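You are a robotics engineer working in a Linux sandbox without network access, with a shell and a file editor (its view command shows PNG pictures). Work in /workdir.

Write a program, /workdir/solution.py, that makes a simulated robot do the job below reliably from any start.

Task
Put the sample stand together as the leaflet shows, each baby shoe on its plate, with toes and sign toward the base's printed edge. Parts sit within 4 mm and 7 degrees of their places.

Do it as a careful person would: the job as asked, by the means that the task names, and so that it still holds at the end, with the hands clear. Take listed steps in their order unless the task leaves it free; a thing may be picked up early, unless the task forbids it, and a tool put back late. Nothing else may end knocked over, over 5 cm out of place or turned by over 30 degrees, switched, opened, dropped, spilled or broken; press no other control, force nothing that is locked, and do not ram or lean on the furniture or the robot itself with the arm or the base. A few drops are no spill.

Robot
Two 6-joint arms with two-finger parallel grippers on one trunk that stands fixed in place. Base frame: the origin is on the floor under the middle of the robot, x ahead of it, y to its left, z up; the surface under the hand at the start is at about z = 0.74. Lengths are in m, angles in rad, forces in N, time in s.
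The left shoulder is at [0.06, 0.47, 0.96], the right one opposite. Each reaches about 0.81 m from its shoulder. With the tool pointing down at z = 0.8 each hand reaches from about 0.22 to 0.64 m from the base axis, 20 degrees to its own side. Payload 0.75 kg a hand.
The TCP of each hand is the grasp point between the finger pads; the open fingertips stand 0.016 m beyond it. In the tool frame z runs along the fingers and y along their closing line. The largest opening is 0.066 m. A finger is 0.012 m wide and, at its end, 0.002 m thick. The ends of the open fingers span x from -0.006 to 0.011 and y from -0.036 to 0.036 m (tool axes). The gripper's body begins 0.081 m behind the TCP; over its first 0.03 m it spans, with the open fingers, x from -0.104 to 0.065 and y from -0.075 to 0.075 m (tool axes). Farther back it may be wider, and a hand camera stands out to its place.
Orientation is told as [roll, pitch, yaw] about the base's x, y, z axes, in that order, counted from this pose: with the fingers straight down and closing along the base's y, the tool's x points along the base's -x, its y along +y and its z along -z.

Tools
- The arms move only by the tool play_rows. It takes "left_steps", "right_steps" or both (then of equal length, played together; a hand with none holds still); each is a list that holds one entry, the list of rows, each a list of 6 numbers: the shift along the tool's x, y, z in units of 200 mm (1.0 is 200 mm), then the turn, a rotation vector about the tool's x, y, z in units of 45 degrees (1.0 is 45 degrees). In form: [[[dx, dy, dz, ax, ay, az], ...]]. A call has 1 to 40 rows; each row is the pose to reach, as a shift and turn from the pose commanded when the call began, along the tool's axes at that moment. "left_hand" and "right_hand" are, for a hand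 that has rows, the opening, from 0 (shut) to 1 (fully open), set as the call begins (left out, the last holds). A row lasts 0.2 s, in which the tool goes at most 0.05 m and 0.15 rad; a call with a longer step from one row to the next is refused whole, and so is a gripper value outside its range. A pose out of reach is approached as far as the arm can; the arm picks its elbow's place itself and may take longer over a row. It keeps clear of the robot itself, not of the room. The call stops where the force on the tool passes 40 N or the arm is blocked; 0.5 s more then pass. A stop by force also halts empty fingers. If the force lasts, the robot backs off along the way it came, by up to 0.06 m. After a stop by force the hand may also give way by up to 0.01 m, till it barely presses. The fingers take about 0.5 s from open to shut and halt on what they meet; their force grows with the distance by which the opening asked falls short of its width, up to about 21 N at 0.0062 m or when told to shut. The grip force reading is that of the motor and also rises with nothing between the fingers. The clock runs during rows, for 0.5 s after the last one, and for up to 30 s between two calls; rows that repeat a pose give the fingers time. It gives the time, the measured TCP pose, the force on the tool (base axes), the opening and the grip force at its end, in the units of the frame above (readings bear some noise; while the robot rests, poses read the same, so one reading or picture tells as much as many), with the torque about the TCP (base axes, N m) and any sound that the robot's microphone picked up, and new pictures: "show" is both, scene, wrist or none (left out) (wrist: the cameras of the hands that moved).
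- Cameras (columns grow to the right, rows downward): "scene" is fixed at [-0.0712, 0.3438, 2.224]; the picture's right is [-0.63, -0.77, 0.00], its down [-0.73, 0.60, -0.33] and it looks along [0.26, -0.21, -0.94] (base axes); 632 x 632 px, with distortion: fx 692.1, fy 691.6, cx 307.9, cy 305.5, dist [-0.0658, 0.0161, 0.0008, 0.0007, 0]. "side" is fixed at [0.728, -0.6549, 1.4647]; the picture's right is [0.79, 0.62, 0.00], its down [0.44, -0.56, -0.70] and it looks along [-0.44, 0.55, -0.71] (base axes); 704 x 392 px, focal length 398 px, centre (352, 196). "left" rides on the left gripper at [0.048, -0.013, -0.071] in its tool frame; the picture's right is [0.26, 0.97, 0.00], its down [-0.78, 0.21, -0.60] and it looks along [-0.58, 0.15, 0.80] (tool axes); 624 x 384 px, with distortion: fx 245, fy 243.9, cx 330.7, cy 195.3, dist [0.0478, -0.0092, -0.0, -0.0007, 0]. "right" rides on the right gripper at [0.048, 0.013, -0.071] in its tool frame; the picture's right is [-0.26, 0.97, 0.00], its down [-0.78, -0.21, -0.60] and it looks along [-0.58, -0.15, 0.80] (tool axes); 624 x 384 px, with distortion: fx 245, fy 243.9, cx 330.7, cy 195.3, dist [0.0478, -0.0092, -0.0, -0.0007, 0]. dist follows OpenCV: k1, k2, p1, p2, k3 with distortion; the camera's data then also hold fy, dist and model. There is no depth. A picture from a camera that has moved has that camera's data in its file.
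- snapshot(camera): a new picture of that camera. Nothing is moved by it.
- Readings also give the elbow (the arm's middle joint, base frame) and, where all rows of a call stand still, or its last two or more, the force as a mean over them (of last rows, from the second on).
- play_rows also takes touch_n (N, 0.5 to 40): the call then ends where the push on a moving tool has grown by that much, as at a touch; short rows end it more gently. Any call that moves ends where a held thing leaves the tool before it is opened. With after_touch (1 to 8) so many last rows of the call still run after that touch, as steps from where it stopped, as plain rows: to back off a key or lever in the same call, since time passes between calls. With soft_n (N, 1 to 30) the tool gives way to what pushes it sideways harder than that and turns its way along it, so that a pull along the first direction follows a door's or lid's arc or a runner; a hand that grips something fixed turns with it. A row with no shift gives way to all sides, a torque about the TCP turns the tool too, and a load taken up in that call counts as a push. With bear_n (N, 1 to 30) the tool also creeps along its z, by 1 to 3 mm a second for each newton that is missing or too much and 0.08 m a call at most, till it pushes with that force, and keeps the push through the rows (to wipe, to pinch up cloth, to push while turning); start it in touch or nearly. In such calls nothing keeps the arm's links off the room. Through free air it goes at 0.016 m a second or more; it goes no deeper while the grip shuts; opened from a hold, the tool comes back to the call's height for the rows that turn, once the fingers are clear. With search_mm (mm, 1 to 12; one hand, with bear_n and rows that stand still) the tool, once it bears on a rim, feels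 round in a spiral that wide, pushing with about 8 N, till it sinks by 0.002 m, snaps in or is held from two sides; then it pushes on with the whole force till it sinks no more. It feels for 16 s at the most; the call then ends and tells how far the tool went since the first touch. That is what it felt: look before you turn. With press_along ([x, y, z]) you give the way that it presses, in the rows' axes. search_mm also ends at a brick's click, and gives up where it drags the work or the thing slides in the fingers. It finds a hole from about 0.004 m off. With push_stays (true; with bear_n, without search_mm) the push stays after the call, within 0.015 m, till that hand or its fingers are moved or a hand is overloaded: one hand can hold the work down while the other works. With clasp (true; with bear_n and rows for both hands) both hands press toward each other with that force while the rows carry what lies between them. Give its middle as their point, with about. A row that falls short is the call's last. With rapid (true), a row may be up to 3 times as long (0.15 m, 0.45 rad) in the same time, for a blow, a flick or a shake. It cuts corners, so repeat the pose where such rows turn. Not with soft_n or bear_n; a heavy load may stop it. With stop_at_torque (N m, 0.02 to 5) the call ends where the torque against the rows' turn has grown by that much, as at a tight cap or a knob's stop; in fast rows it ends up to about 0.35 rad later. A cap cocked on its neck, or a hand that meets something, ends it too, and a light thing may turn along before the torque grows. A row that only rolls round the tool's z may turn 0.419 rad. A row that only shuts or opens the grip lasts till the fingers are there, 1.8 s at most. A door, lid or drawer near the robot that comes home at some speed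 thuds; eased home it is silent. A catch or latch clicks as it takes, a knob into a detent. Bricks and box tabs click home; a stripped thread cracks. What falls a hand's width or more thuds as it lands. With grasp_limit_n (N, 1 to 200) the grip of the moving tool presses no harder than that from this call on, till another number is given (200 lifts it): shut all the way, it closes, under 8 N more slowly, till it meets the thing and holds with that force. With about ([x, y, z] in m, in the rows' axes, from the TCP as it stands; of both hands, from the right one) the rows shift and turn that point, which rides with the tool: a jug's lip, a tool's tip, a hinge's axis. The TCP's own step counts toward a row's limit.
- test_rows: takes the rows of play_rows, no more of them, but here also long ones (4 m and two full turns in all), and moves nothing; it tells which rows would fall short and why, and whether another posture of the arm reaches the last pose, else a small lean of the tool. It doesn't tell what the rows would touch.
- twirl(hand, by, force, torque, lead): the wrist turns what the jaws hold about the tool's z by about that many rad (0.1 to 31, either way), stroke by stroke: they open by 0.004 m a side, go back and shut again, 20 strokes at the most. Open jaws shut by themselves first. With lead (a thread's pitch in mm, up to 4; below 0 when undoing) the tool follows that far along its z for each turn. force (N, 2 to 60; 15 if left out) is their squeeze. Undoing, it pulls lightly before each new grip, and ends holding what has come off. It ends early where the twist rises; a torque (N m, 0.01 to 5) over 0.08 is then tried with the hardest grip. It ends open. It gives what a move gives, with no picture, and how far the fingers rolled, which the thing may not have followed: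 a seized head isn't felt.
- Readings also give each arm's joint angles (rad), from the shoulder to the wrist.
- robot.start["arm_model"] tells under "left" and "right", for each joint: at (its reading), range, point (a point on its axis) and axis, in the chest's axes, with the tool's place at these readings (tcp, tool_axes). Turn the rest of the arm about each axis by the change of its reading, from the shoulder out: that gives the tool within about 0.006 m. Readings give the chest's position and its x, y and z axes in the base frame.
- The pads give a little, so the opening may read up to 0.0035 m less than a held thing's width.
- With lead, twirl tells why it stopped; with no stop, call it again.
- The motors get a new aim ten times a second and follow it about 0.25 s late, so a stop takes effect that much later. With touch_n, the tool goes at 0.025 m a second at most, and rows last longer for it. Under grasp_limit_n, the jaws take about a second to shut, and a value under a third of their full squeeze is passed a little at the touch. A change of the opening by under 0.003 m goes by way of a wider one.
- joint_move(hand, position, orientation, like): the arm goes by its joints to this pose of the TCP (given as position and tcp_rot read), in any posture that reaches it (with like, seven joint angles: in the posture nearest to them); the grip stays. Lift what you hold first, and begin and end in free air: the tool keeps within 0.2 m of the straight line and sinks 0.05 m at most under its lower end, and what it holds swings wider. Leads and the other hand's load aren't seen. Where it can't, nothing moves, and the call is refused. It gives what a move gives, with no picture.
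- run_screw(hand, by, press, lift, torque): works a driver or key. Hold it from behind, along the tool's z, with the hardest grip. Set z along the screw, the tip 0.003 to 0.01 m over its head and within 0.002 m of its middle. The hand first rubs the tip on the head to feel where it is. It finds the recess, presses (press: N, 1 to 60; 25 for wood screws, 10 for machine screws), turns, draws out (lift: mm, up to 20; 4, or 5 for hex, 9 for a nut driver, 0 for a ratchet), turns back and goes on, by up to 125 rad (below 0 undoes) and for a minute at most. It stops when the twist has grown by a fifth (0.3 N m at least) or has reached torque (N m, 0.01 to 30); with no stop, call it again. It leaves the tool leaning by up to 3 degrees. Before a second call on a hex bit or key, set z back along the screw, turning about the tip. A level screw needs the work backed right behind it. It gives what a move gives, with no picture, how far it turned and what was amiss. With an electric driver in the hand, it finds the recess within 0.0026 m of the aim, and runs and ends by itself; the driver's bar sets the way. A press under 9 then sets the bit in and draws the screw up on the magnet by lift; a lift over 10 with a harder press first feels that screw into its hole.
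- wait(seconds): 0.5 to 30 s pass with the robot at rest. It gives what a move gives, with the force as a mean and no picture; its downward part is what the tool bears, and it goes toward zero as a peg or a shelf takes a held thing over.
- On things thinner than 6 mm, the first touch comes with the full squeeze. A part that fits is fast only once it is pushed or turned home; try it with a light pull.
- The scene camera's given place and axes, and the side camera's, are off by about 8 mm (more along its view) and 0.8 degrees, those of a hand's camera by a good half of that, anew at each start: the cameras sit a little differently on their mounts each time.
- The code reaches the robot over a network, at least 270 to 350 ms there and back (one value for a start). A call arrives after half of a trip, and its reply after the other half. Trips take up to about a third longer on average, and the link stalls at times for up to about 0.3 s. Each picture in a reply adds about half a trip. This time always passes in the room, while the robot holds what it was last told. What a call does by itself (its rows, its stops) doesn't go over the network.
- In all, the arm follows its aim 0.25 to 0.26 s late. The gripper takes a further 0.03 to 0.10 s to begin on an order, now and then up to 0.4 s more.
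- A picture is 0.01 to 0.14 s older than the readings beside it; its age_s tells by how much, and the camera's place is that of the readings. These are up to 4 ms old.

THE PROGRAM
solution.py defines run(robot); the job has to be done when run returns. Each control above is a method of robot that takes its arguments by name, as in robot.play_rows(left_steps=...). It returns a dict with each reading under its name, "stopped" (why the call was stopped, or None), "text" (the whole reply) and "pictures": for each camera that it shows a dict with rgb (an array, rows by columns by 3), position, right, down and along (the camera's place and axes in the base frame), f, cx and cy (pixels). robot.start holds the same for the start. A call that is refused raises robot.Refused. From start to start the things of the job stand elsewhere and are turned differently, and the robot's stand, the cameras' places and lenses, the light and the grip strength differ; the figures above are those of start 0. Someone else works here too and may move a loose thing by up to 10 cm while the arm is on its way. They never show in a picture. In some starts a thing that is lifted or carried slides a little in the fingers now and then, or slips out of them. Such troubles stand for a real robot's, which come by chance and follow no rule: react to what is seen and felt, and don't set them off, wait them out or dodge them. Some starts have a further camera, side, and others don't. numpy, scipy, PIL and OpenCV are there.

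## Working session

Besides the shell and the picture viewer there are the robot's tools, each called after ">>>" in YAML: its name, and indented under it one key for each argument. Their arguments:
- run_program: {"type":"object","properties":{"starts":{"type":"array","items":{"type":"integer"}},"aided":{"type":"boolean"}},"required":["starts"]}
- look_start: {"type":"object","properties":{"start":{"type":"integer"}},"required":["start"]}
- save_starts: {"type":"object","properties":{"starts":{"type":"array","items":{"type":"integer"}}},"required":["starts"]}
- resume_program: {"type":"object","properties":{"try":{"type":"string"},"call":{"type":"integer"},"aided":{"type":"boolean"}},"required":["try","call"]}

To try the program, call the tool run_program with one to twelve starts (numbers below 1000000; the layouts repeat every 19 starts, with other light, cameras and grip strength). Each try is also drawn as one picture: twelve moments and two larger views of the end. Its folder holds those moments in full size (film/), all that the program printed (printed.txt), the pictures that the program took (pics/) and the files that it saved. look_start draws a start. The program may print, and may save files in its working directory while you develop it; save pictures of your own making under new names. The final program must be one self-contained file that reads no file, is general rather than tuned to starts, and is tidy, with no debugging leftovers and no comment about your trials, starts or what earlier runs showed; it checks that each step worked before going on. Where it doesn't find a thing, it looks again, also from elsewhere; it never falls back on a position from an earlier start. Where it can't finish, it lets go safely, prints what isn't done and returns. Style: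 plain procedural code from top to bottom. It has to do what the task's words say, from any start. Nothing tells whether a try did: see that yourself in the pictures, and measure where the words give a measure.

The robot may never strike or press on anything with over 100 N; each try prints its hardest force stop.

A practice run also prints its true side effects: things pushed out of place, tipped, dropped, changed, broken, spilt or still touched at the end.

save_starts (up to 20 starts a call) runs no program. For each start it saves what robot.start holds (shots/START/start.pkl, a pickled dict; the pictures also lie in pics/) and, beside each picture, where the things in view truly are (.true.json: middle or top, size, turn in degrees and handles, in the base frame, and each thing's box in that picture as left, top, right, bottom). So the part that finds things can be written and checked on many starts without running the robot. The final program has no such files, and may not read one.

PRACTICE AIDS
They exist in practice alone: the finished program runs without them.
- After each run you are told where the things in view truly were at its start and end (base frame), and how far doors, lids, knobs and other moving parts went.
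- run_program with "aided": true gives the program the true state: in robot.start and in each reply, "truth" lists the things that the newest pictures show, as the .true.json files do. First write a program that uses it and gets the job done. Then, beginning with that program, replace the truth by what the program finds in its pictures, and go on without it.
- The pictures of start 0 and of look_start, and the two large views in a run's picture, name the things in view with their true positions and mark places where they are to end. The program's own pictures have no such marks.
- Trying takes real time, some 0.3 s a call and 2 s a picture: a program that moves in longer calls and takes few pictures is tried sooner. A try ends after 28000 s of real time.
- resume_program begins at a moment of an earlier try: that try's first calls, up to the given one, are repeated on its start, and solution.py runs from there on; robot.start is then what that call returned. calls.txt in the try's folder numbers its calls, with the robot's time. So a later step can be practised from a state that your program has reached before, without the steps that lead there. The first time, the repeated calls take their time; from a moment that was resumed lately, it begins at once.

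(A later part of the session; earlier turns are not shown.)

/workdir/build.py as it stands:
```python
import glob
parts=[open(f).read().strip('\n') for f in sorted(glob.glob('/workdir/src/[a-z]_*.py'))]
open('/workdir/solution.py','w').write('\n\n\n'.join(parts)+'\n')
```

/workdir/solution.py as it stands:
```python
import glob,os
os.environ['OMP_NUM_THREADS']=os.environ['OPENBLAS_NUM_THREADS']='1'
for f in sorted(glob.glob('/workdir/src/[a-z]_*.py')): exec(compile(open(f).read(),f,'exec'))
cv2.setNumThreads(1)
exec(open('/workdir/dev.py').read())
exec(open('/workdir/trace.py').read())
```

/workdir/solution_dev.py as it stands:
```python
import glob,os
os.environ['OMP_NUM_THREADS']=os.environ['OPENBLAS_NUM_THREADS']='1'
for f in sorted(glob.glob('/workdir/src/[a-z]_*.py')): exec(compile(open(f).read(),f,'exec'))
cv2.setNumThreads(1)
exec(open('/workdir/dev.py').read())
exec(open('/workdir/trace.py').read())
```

>>> run_program:
  starts: [205,301,302,210,211,212,213]
  aided: true

```text
start 205: the program ran to its end; ended at 1133 s after 394 calls; force stops 0; side effects: none; picture: runs/030_start205/film.png
truly, at the start (base frame, m): stand base middle [0.341, 0.257, 0.752], turned -83.0 degrees; short post middle [0.304, 0.577, 0.767], turned 140.0 degrees; shoe plate middle [0.364, 0.73, 0.752], turned 111.0 degrees; yellow baby shoe middle [0.271, -0.04, 0.773], turned -96.0 degrees; medium post middle [0.539, 0.485, 0.787], turned -111.0 degrees; shoe plate middle [0.63, 0.296, 0.752], turned -72.0 degrees; pink baby shoe middle [0.346, -0.217, 0.773], turned -6.0 degrees; long post middle [0.574, 0.579, 0.802], turned -111.0 degrees; shoe plate middle [0.281, 0.514, 0.752], turned -87.0 degrees; light blue baby shoe middle [0.353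, 0.045, 0.773], turned 92.0 degrees; sign post middle [0.493, 0.74, 0.831], turned 5.0 degrees; purple sign middle [0.481, -0.001, 0.781], turned -70.0 degrees; shoe strap middle [0.278, -0.041, 0.79], turned to -0.0 degrees (shut 0.0, open 110.0); shoe strap middle [0.346, 0.044, 0.79], turned to -0.0 degrees (shut 0.0, open 110.0); shoe strap middle [0.347, -0.209, 0.79], turned to -0.0 degrees (shut 0.0, open 110.0); sign block middle [0.481, -0.001, 0.749], turned -70.0 degrees
truly, at the end (base frame, m): stand base middle [0.341, 0.257, 0.752], turned -83.0 degrees; short post middle [0.305, 0.353, 0.773], turned 97.0 degrees; shoe plate middle [0.318, 0.254, 0.829], turned 97.0 degrees; yellow baby shoe middle [0.309, 0.354, 0.839], turned 98.0 degrees; medium post middle [0.317, 0.254, 0.788], turned 97.0 degrees; shoe plate middle [0.306, 0.353, 0.799], turned 98.0 degrees; pink baby shoe middle [0.321, 0.255, 0.869], turned 97.0 degrees; long post middle [0.329, 0.154, 0.803], turned 97.0 degrees; shoe plate middle [0.33, 0.155, 0.859], turned 97.0 degrees; light blue baby shoe middle [0.334, 0.155, 0.899], turned 97.0 degrees; sign post middle [0.423, 0.266, 0.837], turned -83.0 degrees; purple sign middle [0.423, 0.266, 0.951], turned -83.0 degrees; shoe strap middle [0.302, 0.353, 0.856], turned to -0.0 degrees (shut 0.0, open 110.0); shoe strap middle [0.314, 0.254, 0.886], turned to -0.0 degrees (shut 0.0, open 110.0); post rack middle [0.565, 0.555, 0.75], turned -111.0 degrees; shoe strap middle [0.326, 0.155, 0.916], turned to -0.0 degrees (shut 0.0, open 110.0)
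truly, parts that move: shoe strap turns from 0 (shut) to 110 (open) degrees: -0 at the start, -0 to -0 on the way, -0 at the end; shoe strap turns from 0 (shut) to 110 (open) degrees: -0 at the start, -0 to -0 on the way, -0 at the end; shoe strap turns from 0 (shut) to 110 (open) degrees: -0 at the start, -0 to -0 on the way, -0 at the end; shoe strap turns from 0 (shut) to 110 (open) degrees: -0 at the start, -0 to -0 on the way, -0 at the end; shoe strap turns from 0 (shut) to 110 (open) degrees: -0 at the start, -0 to -0 on the way, -0 at the end; shoe strap turns from 0 (shut) to 110 (open) degrees: -0 at the start, -0 to -0 on the way, -0 at the end; shoe strap turns from 0 (shut) to 110 (open) degrees: -0 at the start, -0 to -0 on the way, -0 at the end; shoe strap turns from 0 (shut) to 110 (open) degrees: -0 at the start, -0 to -0 on the way, -0 at the end
the stand is put together

start 301: the program ran to its end; ended at 1480 s after 448 calls; force stops 0; side effects: none; picture: runs/030_start301/film.png
truly, at the start (base frame, m): stand base middle [0.328, 0.088, 0.752], turned -93.0 degrees; short post middle [0.458, 0.526, 0.767], turned -167.0 degrees; shoe plate middle [0.372, 0.546, 0.752], turned -170.0 degrees; yellow baby shoe middle [0.299, -0.23, 0.773], turned -100.0 degrees; medium post middle [0.564, 0.252, 0.787], turned -103.0 degrees; shoe plate middle [0.351, 0.406, 0.752], turned -97.0 degrees; pink baby shoe middle [0.384, -0.362, 0.773], turned -82.0 degrees; long post middle [0.587, 0.35, 0.802], turned -103.0 degrees; shoe plate middle [0.302, 0.306, 0.752], turned -101.0 degrees; light blue baby shoe middle [0.3, -0.137, 0.773], turned -88.0 degrees; sign post middle [0.443, 0.3, 0.831], turned -167.0 degrees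; purple sign middle [0.455, -0.166, 0.781], turned -110.0 degrees; shoe strap middle [0.391, -0.361, 0.79], turned to -0.0 degrees (shut 0.0, open 110.0); shoe strap middle [0.306, -0.232, 0.79], turned to -0.0 degrees (shut 0.0, open 110.0); shoe strap middle [0.308, -0.137, 0.79], turned to -0.0 degrees (shut 0.0, open 110.0); sign block middle [0.455, -0.166, 0.749], turned -110.0 degrees
truly, at the end (base frame, m): stand base middle [0.328, 0.088, 0.752], turned -93.0 degrees; short post middle [0.309, 0.189, 0.773], turned 177.0 degrees; shoe plate middle [0.31, 0.189, 0.799], turned 87.0 degrees; yellow baby shoe middle [0.313, 0.19, 0.839], turned 87.0 degrees; medium post middle [0.303, 0.089, 0.788], turned 87.0 degrees; shoe plate middle [0.304, 0.09, 0.829], turned 87.0 degrees; pink baby shoe middle [0.308, 0.09, 0.869], turned 86.0 degrees; long post middle [0.298, -0.011, 0.803], turned 87.0 degrees; shoe plate middle [0.299, -0.01, 0.859], turned 86.0 degrees; light blue baby shoe middle [0.301, -0.011, 0.899], turned 86.0 degrees; sign post middle [0.41, 0.084, 0.837], turned 87.0 degrees; purple sign middle [0.41, 0.084, 0.951], turned -93.0 degrees; shoe strap middle [0.305, 0.19, 0.856], turned to -0.0 degrees (shut 0.0, open 110.0)
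truly, parts that move: shoe strap turns from 0 (shut) to 110 (open) degrees: -0 at the start, -0 to -0 on the way, -0 at the end; shoe strap turns from 0 (shut) to 110 (open) degrees: -0 at the start, -0 to -0 on the way, -0 at the end; shoe strap turns from 0 (shut) to 110 (open) degrees: -0 at the start, -0 to -0 on the way, -0 at the end; shoe strap turns from 0 (shut) to 110 (open) degrees: -0 at the start, -0 to -0 on the way, -0 at the end; shoe strap turns from 0 (shut) to 110 (open) degrees: -0 at the start, -0 to -0 on the way, -0 at the end; shoe strap turns from 0 (shut) to 110 (open) degrees: 0 at the start, 0 to 0 on the way, 0 at the end; shoe strap turns from 0 (shut) to 110 (open) degrees: 0 at the start, 0 to 0 on the way, 0 at the end; shoe strap turns from 0 (shut) to 110 (open) degrees: 0 at the start, 0 to 0 on the way, 0 at the end
the low plate isn't seen where it was
the stand is put together

start 302: the program ran to its end; ended at 1583 s after 495 calls; force stops 0; side effects: none; picture: runs/030_start302/film.png
truly, at the start (base frame, m): stand base middle [0.426, 0.191, 0.752], turned -98.0 degrees; short post middle [0.597, 0.322, 0.767], turned -102.0 degrees; shoe plate middle [0.375, 0.66, 0.752], turned 110.0 degrees; yellow baby shoe middle [0.309, -0.152, 0.773], turned -101.0 degrees; medium post middle [0.528, 0.449, 0.787], turned -87.0 degrees; shoe plate middle [0.353, 0.519, 0.752], turned -114.0 degrees; pink baby shoe middle [0.537, -0.283, 0.773], turned 20.0 degrees; long post middle [0.523, 0.549, 0.802], turned -87.0 degrees; shoe plate middle [0.386, 0.41, 0.752], turned -92.0 degrees; light blue baby shoe middle [0.422, -0.038, 0.773], turned -102.0 degrees; sign post middle [0.637, 0.372, 0.831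], turned 57.0 degrees; purple sign middle [0.58, -0.076, 0.781], turned -60.0 degrees; shoe strap middle [0.316, -0.154, 0.79], turned to -0.0 degrees (shut 0.0, open 110.0); shoe strap middle [0.535, -0.276, 0.79], turned to -0.0 degrees (shut 0.0, open 110.0); shoe strap middle [0.429, -0.04, 0.79], turned to -0.0 degrees (shut 0.0, open 110.0); sign block middle [0.58, -0.076, 0.749], turned -60.0 degrees
truly, at the end (base frame, m): stand base middle [0.426, 0.191, 0.752], turned -98.0 degrees; short post middle [0.416, 0.293, 0.773], turned 82.0 degrees; shoe plate middle [0.417, 0.293, 0.799], turned 82.0 degrees; yellow baby shoe middle [0.42, 0.292, 0.84], turned 82.0 degrees; medium post middle [0.402, 0.194, 0.788], turned 172.0 degrees; shoe plate middle [0.389, 0.095, 0.859], turned 82.0 degrees; pink baby shoe middle [0.407, 0.194, 0.869], turned 82.0 degrees; long post middle [0.388, 0.095, 0.803], turned 172.0 degrees; shoe plate middle [0.403, 0.194, 0.829], turned 83.0 degrees; light blue baby shoe middle [0.392, 0.095, 0.899], turned 82.0 degrees; sign post middle [0.507, 0.179, 0.837], turned -98.0 degrees; purple sign middle [0.508, 0.18, 0.951], turned -98.0 degrees; shoe strap middle [0.412, 0.293, 0.856], turned to -0.0 degrees (shut 0.0, open 110.0); post rack middle [0.524, 0.524, 0.75], turned -87.0 degrees; shoe strap middle [0.399, 0.195, 0.886], turned to -0.0 degrees (shut 0.0, open 110.0)
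truly, parts that move: shoe strap turns from 0 (shut) to 110 (open) degrees: -0 at the start, -0 to -0 on the way, -0 at the end; shoe strap turns from 0 (shut) to 110 (open) degrees: -0 at the start, -0 to -0 on the way, -0 at the end; shoe strap turns from 0 (shut) to 110 (open) degrees: -0 at the start, -0 to -0 on the way, -0 at the end; shoe strap turns from 0 (shut) to 110 (open) degrees: -0 at the start, -0 to -0 on the way, -0 at the end; shoe strap turns from 0 (shut) to 110 (open) degrees: -0 at the start, -0 to -0 on the way, -0 at the end; shoe strap turns from 0 (shut) to 110 (open) degrees: -0 at the start, -0 to -0 on the way, -0 at the end; shoe strap turns from 0 (shut) to 110 (open) degrees: -0 at the start, -0 to -0 on the way, -0 at the end; shoe strap turns from 0 (shut) to 110 (open) degrees: -0 at the start, -0 to -0 on the way, -0 at the end
not found: pink shoe
the stand is put together

start 210: the program ran to its end; ended at 1215 s after 426 calls; force stops 0; side effects: none; picture: runs/030_start210/film.png
truly, at the start (base frame, m): stand base middle [0.339, 0.203, 0.752], turned -93.0 degrees; short post middle [0.504, 0.296, 0.767], turned 8.0 degrees; shoe plate middle [0.282, 0.609, 0.752], turned -74.0 degrees; yellow baby shoe middle [0.359, -0.108, 0.773], turned 55.0 degrees; medium post middle [0.582, 0.389, 0.787], turned -84.0 degrees; shoe plate middle [0.317, 0.507, 0.752], turned -94.0 degrees; pink baby shoe middle [0.374, -0.323, 0.773], turned 95.0 degrees; long post middle [0.571, 0.489, 0.802], turned -84.0 degrees; shoe plate middle [0.39, 0.409, 0.752], turned -89.0 degrees; light blue baby shoe middle [0.54, 0.053, 0.773], turned 1.0 degrees; sign post middle [0.422, 0.721, 0.831], turned -135.0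 degrees; purple sign middle [0.519, -0.102, 0.781], turned -123.0 degrees; shoe strap middle [0.353, -0.104, 0.79], turned to -0.0 degrees (shut 0.0, open 110.0); shoe strap middle [0.366, -0.324, 0.79], turned to -0.0 degrees (shut 0.0, open 110.0); sign block middle [0.519, -0.102, 0.749], turned -123.0 degrees; shoe strap middle [0.54, 0.061, 0.79], turned to -0.0 degrees (shut 0.0, open 110.0)
truly, at the end (base frame, m): stand base middle [0.339, 0.203, 0.752], turned -93.0 degrees; short post middle [0.32, 0.305, 0.773], turned -93.0 degrees; shoe plate middle [0.31, 0.105, 0.859], turned 88.0 degrees; yellow baby shoe middle [0.324, 0.305, 0.839], turned 87.0 degrees; medium post middle [0.314, 0.205, 0.788], turned 177.0 degrees; shoe plate middle [0.315, 0.205, 0.829], turned 87.0 degrees; pink baby shoe middle [0.319, 0.205, 0.869], turned 86.0 degrees; long post middle [0.309, 0.105, 0.803], turned 87.0 degrees; shoe plate middle [0.321, 0.305, 0.799], turned 87.0 degrees; light blue baby shoe middle [0.312, 0.106, 0.899], turned 88.0 degrees; sign post middle [0.421, 0.199, 0.837], turned 87.0 degrees; purple sign middle [0.421, 0.198, 0.951], turned -93.0 degrees; shoe strap middle [0.316, 0.306, 0.856], turned to -0.0 degrees (shut 0.0, open 110.0); shoe strap middle [0.312, 0.206, 0.886], turned to -0.0 degrees (shut 0.0, open 110.0); post rack middle [0.574, 0.464, 0.75], turned -84.0 degrees
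truly, parts that move: shoe strap turns from 0 (shut) to 110 (open) degrees: -0 at the start, -0 to -0 on the way, -0 at the end; shoe strap turns from 0 (shut) to 110 (open) degrees: -0 at the start, -0 to -0 on the way, -0 at the end; shoe strap turns from 0 (shut) to 110 (open) degrees: -0 at the start, -0 to -0 on the way, -0 at the end; shoe strap turns from 0 (shut) to 110 (open) degrees: -0 at the start, -0 to -0 on the way, -0 at the end; shoe strap turns from 0 (shut) to 110 (open) degrees: -0 at the start, -0 to -0 on the way, -0 at the end; shoe strap turns from 0 (shut) to 110 (open) degrees: -0 at the start, -0 to -0 on the way, -0 at the end; shoe strap turns from 0 (shut) to 110 (open) degrees: -0 at the start, -0 to -0 on the way, -0 at the end; shoe strap turns from 0 (shut) to 110 (open) degrees: -0 at the start, -0 to -0 on the way, -0 at the end
the stand is put together

start 211: the program ran to its end; ended at 1156 s after 389 calls; force stops 0; side effects: none; picture: runs/030_start211/film.png
truly, at the start (base frame, m): stand base middle [0.359, 0.325, 0.752], turned -107.0 degrees; short post middle [0.424, 0.58, 0.767], turned -148.0 degrees; shoe plate middle [0.408, 0.854, 0.752], turned 90.0 degrees; yellow baby shoe middle [0.598, 0.17, 0.773], turned 1.0 degrees; medium post middle [0.577, 0.607, 0.787], turned -79.0 degrees; shoe plate middle [0.258, 0.713, 0.752], turned -13.0 degrees; pink baby shoe middle [0.294, -0.159, 0.773], turned -61.0 degrees; long post middle [0.558, 0.705, 0.802], turned -79.0 degrees; shoe plate middle [0.263, 0.561, 0.752], turned -90.0 degrees; light blue baby shoe middle [0.345, -0.026, 0.773], turned -106.0 degrees; sign post middle [0.628, 0.482, 0.831], turned 1.0 degrees; purple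 sign middle [0.506, 0.009, 0.781], turned -87.0 degrees; shoe strap middle [0.352, -0.028, 0.79], turned to -0.0 degrees (shut 0.0, open 110.0); shoe strap middle [0.301, -0.156, 0.79], turned to -0.0 degrees (shut 0.0, open 110.0); sign block middle [0.506, 0.009, 0.749], turned -87.0 degrees; shoe strap middle [0.598, 0.177, 0.79], turned to -0.0 degrees (shut 0.0, open 110.0)
truly, at the end (base frame, m): stand base middle [0.359, 0.325, 0.752], turned -107.0 degrees; short post middle [0.364, 0.428, 0.773], turned 163.0 degrees; shoe plate middle [0.365, 0.427, 0.799], turned 73.0 degrees; yellow baby shoe middle [0.369, 0.427, 0.839], turned 72.0 degrees; medium post middle [0.335, 0.332, 0.788], turned 163.0 degrees; shoe plate middle [0.336, 0.332, 0.829], turned 73.0 degrees; pink baby shoe middle [0.34, 0.331, 0.869], turned 72.0 degrees; long post middle [0.306, 0.236, 0.803], turned 73.0 degrees; shoe plate middle [0.306, 0.236, 0.859], turned 73.0 degrees; light blue baby shoe middle [0.31, 0.236, 0.9], turned 72.0 degrees; sign post middle [0.437, 0.301, 0.837], turned -106.0 degrees; purple sign middle [0.437, 0.302, 0.951], turned -106.0 degrees; shoe strap middle [0.362, 0.429, 0.856], turned to -0.0 degrees (shut 0.0, open 110.0); shoe strap middle [0.333, 0.334, 0.886], turned to -0.0 degrees (shut 0.0, open 110.0); shoe strap middle [0.302, 0.238, 0.916], turned to -0.0 degrees (shut 0.0, open 110.0)
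truly, parts that move: shoe strap turns from 0 (shut) to 110 (open) degrees: -0 at the start, -0 to -0 on the way, -0 at the end; shoe strap turns from 0 (shut) to 110 (open) degrees: -0 at the start, -0 to -0 on the way, -0 at the end; shoe strap turns from 0 (shut) to 110 (open) degrees: -0 at the start, -0 to -0 on the way, -0 at the end; shoe strap turns from 0 (shut) to 110 (open) degrees: -0 at the start, -0 to -0 on the way, -0 at the end; shoe strap turns from 0 (shut) to 110 (open) degrees: -0 at the start, -0 to -0 on the way, -0 at the end; shoe strap turns from 0 (shut) to 110 (open) degrees: -0 at the start, -0 to -0 on the way, -0 at the end; shoe strap turns from 0 (shut) to 110 (open) degrees: -0 at the start, -0 to -0 on the way, -0 at the end; shoe strap turns from 0 (shut) to 110 (open) degrees: -0 at the start, -0 to -0 on the way, -0 at the end
the stand is put together

start 212: the program ran to its end; ended at 1208 s after 412 calls; force stops 0; side effects: none; picture: runs/030_start212/film.png
truly, at the start (base frame, m): stand base middle [0.481, 0.245, 0.752], turned -86.0 degrees; short post middle [0.623, 0.32, 0.767], turned 108.0 degrees; shoe plate middle [0.488, 0.705, 0.752], turned -3.0 degrees; yellow baby shoe middle [0.406, -0.088, 0.773], turned -83.0 degrees; medium post middle [0.599, 0.496, 0.787], turned -86.0 degrees; shoe plate middle [0.427, 0.574, 0.752], turned -87.0 degrees; pink baby shoe middle [0.459, -0.224, 0.773], turned 159.0 degrees; long post middle [0.593, 0.596, 0.802], turned -86.0 degrees; shoe plate middle [0.457, 0.463, 0.752], turned -85.0 degrees; light blue baby shoe middle [0.362, 0.02, 0.773], turned -83.0 degrees; sign post middle [0.759, 0.423, 0.831], turned -13.0 degrees; purple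 sign middle [0.584, -0.085, 0.781], turned -106.0 degrees; shoe strap middle [0.413, -0.088, 0.79], turned to -0.0 degrees (shut 0.0, open 110.0); shoe strap middle [0.369, 0.021, 0.79], turned to -0.0 degrees (shut 0.0, open 110.0); shoe strap middle [0.456, -0.231, 0.79], turned to -0.0 degrees (shut 0.0, open 110.0); sign block middle [0.584, -0.085, 0.749], turned -106.0 degrees
truly, at the end (base frame, m): stand base middle [0.481, 0.245, 0.752], turned -86.0 degrees; short post middle [0.449, 0.343, 0.773], turned 4.0 degrees; shoe plate middle [0.45, 0.344, 0.799], turned 94.0 degrees; yellow baby shoe middle [0.454, 0.344, 0.839], turned 94.0 degrees; medium post middle [0.456, 0.244, 0.788], turned 94.0 degrees; shoe plate middle [0.464, 0.144, 0.859], turned 94.0 degrees; pink baby shoe middle [0.461, 0.244, 0.869], turned 94.0 degrees; long post middle [0.463, 0.144, 0.803], turned 94.0 degrees; shoe plate middle [0.457, 0.244, 0.829], turned 94.0 degrees; light blue baby shoe middle [0.468, 0.145, 0.899], turned 94.0 degrees; sign post middle [0.563, 0.251, 0.837], turned -86.0 degrees; purple sign middle [0.563, 0.251, 0.951], turned -85.0 degrees; shoe strap middle [0.447, 0.343, 0.856], turned to -0.0 degrees (shut 0.0, open 110.0); shoe strap middle [0.453, 0.244, 0.886], turned to -0.0 degrees (shut 0.0, open 110.0)
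truly, parts that move: shoe strap turns from 0 (shut) to 110 (open) degrees: -0 at the start, -0 to -0 on the way, -0 at the end; shoe strap turns from 0 (shut) to 110 (open) degrees: -0 at the start, -0 to -0 on the way, -0 at the end; shoe strap turns from 0 (shut) to 110 (open) degrees: -0 at the start, -0 to -0 on the way, -0 at the end; shoe strap turns from 0 (shut) to 110 (open) degrees: -0 at the start, -0 to -0 on the way, -0 at the end; shoe strap turns from 0 (shut) to 110 (open) degrees: -0 at the start, -0 to -0 on the way, -0 at the end; shoe strap turns from 0 (shut) to 110 (open) degrees: -0 at the start, -0 to -0 on the way, -0 at the end; shoe strap turns from 0 (shut) to 110 (open) degrees: -0 at the start, -0 to -0 on the way, -0 at the end; shoe strap turns from 0 (shut) to 110 (open) degrees: -0 at the start, -0 to -0 on the way, -0 at the end
the stand is put together

start 213: the program ran to its end; ended at 1347 s after 444 calls; force stops 0; side effects: none; picture: runs/030_start213/film.png
truly, at the start (base frame, m): stand base middle [0.513, 0.208, 0.752], turned 173.0 degrees; short post middle [0.569, 0.692, 0.767], turned -108.0 degrees; shoe plate middle [0.412, 0.732, 0.752], turned 93.0 degrees; yellow baby shoe middle [0.434, -0.069, 0.773], turned -86.0 degrees; medium post middle [0.716, 0.478, 0.787], turned -81.0 degrees; shoe plate middle [0.385, 0.581, 0.752], turned 60.0 degrees; pink baby shoe middle [0.449, -0.212, 0.773], turned -135.0 degrees; long post middle [0.7, 0.577, 0.802], turned -81.0 degrees; shoe plate middle [0.552, 0.435, 0.752], turned -95.0 degrees; light blue baby shoe middle [0.386, 0.035, 0.773], turned -85.0 degrees; sign post middle [0.598, 0.589, 0.831], turned 81.0 degrees; purple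 sign middle [0.596, -0.082, 0.781], turned -80.0 degrees; shoe strap middle [0.441, -0.068, 0.79], turned to -0.0 degrees (shut 0.0, open 110.0); shoe strap middle [0.454, -0.217, 0.79], turned to -0.0 degrees (shut 0.0, open 110.0); shoe strap middle [0.394, 0.035, 0.79], turned to -0.0 degrees (shut 0.0, open 110.0); sign block middle [0.596, -0.082, 0.749], turned -80.0 degrees
truly, at the end (base frame, m): stand base middle [0.513, 0.208, 0.752], turned 173.0 degrees; short post middle [0.615, 0.22, 0.773], turned -98.0 degrees; shoe plate middle [0.516, 0.232, 0.829], turned -7.0 degrees; yellow baby shoe middle [0.615, 0.216, 0.839], turned -8.0 degrees; medium post middle [0.516, 0.233, 0.788], turned 173.0 degrees; shoe plate middle [0.615, 0.219, 0.799], turned -8.0 degrees; pink baby shoe middle [0.516, 0.228, 0.869], turned -7.0 degrees; long post middle [0.417, 0.245, 0.803], turned -7.0 degrees; shoe plate middle [0.417, 0.245, 0.859], turned -7.0 degrees; light blue baby shoe middle [0.417, 0.241, 0.899], turned -8.0 degrees; sign post middle [0.502, 0.127, 0.837], turned -7.0 degrees; purple sign middle [0.503, 0.126, 0.951], turned 172.0 degrees; shoe strap middle [0.418, 0.248, 0.916], turned to -0.0 degrees (shut 0.0, open 110.0); shoe strap middle [0.518, 0.236, 0.886], turned to -0.0 degrees (shut 0.0, open 110.0)
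truly, parts that move: shoe strap turns from 0 (shut) to 110 (open) degrees: -0 at the start, -0 to -0 on the way, -0 at the end; shoe strap turns from 0 (shut) to 110 (open) degrees: -0 at the start, -0 to -0 on the way, -0 at the end; shoe strap turns from 0 (shut) to 110 (open) degrees: -0 at the start, -0 to -0 on the way, -0 at the end; shoe strap turns from 0 (shut) to 110 (open) degrees: -0 at the start, -0 to -0 on the way, -0 at the end; shoe strap turns from 0 (shut) to 110 (open) degrees: -0 at the start, -0 to -0 on the way, -0 at the end; shoe strap turns from 0 (shut) to 110 (open) degrees: -0 at the start, -0 to -0 on the way, -0 at the end; shoe strap turns from 0 (shut) to 110 (open) degrees: -0 at the start, -0 to -0 on the way, -0 at the end; shoe strap turns from 0 (shut) to 110 (open) degrees: -0 at the start, -0 to -0 on the way, -0 at the end
the stand is put together
```

```bash
cd /workdir; python3 build.py; cp -r src src_v9; python3 sm.py 30 | grep -v "forced doubt" | cut -c1-200; grep -h "locate" runs/030_start301/trace.txt | head -20
```

```text
===== 205 real 1295 cpu 120 MB 315
#35  found 
#318 put right hand pink shoe [302.1  13.2 740. ]
393 !! the stand is put together
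  rounds {}
  end:  yellow (-0,1,0)y1t0; pink b (-0,0,0)y0t0; light  (0,1,1)y0t0; purple (1,0,1)y0t0;
===== 210 real 1384 cpu 121 MB 325
#35  found 
#336 put right hand pink shoe [334.9 -14.  740. ]
#383 pass_over right hand sign [331.9 -53.  939.4] grip (-20,0,52)p60s
425 !! the stand is put together
  rounds {}
  end:  yellow (-1,0,0)y0t0; pink b (-1,0,0)y-1t0; light  (-2,-1,1)y1t0; purple (1,0,1)y0t0;
===== 211 real 1344 cpu 125 MB 472
#37  found 
 #76 hold MOVED[ 0.3 1.1 0.1 2.3 0.7 -5. ] w14.8 | medium T73/4 (-0,-4,-2)y-0t1 | base T80/2 (-1,-0,-0)y-0t0
#306 put right hand pink shoe [322.2   2.1 740. ]
 #358 hold MOVED[-0.1 0.5 0. 4.7 -0.1 -0.2] w3.9 | sign T31/1 (0,-6,-1)y-1t2 | sign p T59/0 (1,-0,0)y-0t0
 #363 hold MOVED[-0.3 4.5 -0.1 -4.6 -0.4 -3.2] w3.9 | sign T31/24,T32/2 (1,1,-3)y-1t12 | sign p T66/0,- (1,-0,0)y-0t0
388 !! the stand is put together
  rounds {}
  end:  yellow (-0,0,0)y-1t0; pink b (-0,1,0)y-1t0; light  (-1,-0,2)y-1t1; purple (-1,-1,1)y1t0;
===== 212 real 1339 cpu 131 MB 319
#37  found 
 #169 hold MOVED[-3.1 -0. 0.3 -0.1 8.1 -1.7] w51.0 | low pl T84/5 (-1,1,0)y-1t2 | base - (5,-4,-0)y-0t0
 #207 hold MOVED[-3.2 -0.3 1.9 -1.2 11.3 -3.9] w51.7 | middle T36/1,T36/17 (-11,-3,-5)y1t7 | base T65/1,T85/1 (5,-4,-0)y-1t0
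 #209 hold MOVED[ 2.9 0.1 -1.7 0.7 -11.7 3.7] w51.7 | middle T37/3,T68/10 (0,-1,1)y-0t5 | base T64/2,T79/0 (5,-4,-0)y-1t0
 #263 hold MOVED[-3.8 0.2 -0. -0.2 5.5 -7. ] w42.9 | blue s T64/8 (-1,-1,-1)y0t3 | high p - (-2,-0,-1)y-1t0
#285 put right hand yellow shoe [373.4 -10.7 740. ]
#323 put right hand pink shoe [377.1  22.3 740. ]
#364 pass_over right hand sign [420.9  40.1 946.5] grip (-20,0,52)p40s
 #365 hold MOVED[ 0.5 -15. 0.1 14.8 0.6 -15.6] w3.8 | sign T67/19 (-3,3,-6)y-0t11 | sign p T57/1 (0,-1,0)y1t0
411 !! the stand is put together
  rounds {}
  end:  yellow (-1,0,0)y0t0; pink b (-0,0,0)y0t0; light  (-1,1,1)y0t0; purple (-0,0,1)y1t0;
===== 213 real 1481 cpu 142 MB 476
#37  found 
#111 put left hand long post [392.5 478.4 740. ]
159    found True (-0,-1,0)y0t0
#318 put right hand pink shoe [401.  44. 740.]
#358 put right hand yellow shoe [419.9 -48.1 740. ]
#398 pass_over right hand sign [332.5  43.2 932.3] grip (-40,0,52)p20s
443 !! the stand is put together
  rounds {'medium post': 7, 'low plate': 7}
  end:  yellow (-0,0,0)y-1t0; pink b (-1,0,0)y0t0; light  (-1,-1,1)y-1t0; purple (-0,1,1)y-1t0;
===== 301 real 1459 cpu 159 MB 369
#84  found 
211 !! the low plate isn't seen where it was
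213    found True (-0,-0,1)y0t0
#370 put right hand yellow shoe [488.1  12.4 740. ]
447 !! the stand is put together
  rounds {}
  end:  yellow (-1,0,0)y0t0; pink b (-1,0,0)y-1t0; light  (0,-1,1)y-1t0; purple (-0,0,1)y0t0;
===== 302 real 1587 cpu 191 MB 465
#56  found  pink shoe MISSING 
56 !! not found: pink shoe
#85  found 
#344 put right hand yellow shoe [317.6 -36.4 740. ]
#400 put right hand pink shoe [317.6 -36.4 740. ]
#451 pass_over right hand sign [444.2 -89.  939.2] grip (-20,0,52)p60s
494 !! the stand is put together
  rounds {}
  end:  yellow (1,1,1)y0t1; pink b (-0,1,0)y0t0; light  (-0,0,1)y0t0; purple (-1,1,1)y0t0;
   locate base 3 True (-0,2,-0)y0t0
   locate sign 3 True (1,-0,-0)y-0t0
   locate yellow shoe 3 True (2,1,1)y1t0
   locate pink shoe 3 True (1,-1,1)y-0t0
   locate blue shoe 3 True (2,0,1)y0t0
   locate low plate 3 True (0,-1,0)y0t0
   locate middle plate 3 True (0,-1,0)y0t0
   locate high plate 3 True (1,0,0)y1t0
   locate sign post 3 True (-1,1,0)y1t0
   locate rack 41 True (-3,3,0)y0t0
   locate long post 3 True (0,0,-1)y0t0
   locate medium post 3 True (0,-0,-0)y0t0
   locate short post 3 True (-1,0,0)y-0t0
   locate rack 58 True (-1,0,0)y0t0
   locate short post 58 True (-0,1,-1)y1t0
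   locate medium post 58 True (-0,0,-2)y2t0
   locate long post 58 True (0,0,-1)y-0t0
   locate sign post 58 True (-1,1,0)y0t0
   locate low plate 2 True (-0,-0,1)y0t0
```

```bash
cd /workdir && cp solution_dev.py solution.py && nproc && free -g | head -2
```

```text
2
               total        used        free      shared  buff/cache   available
Mem:               3           0           2           0           1           3
```

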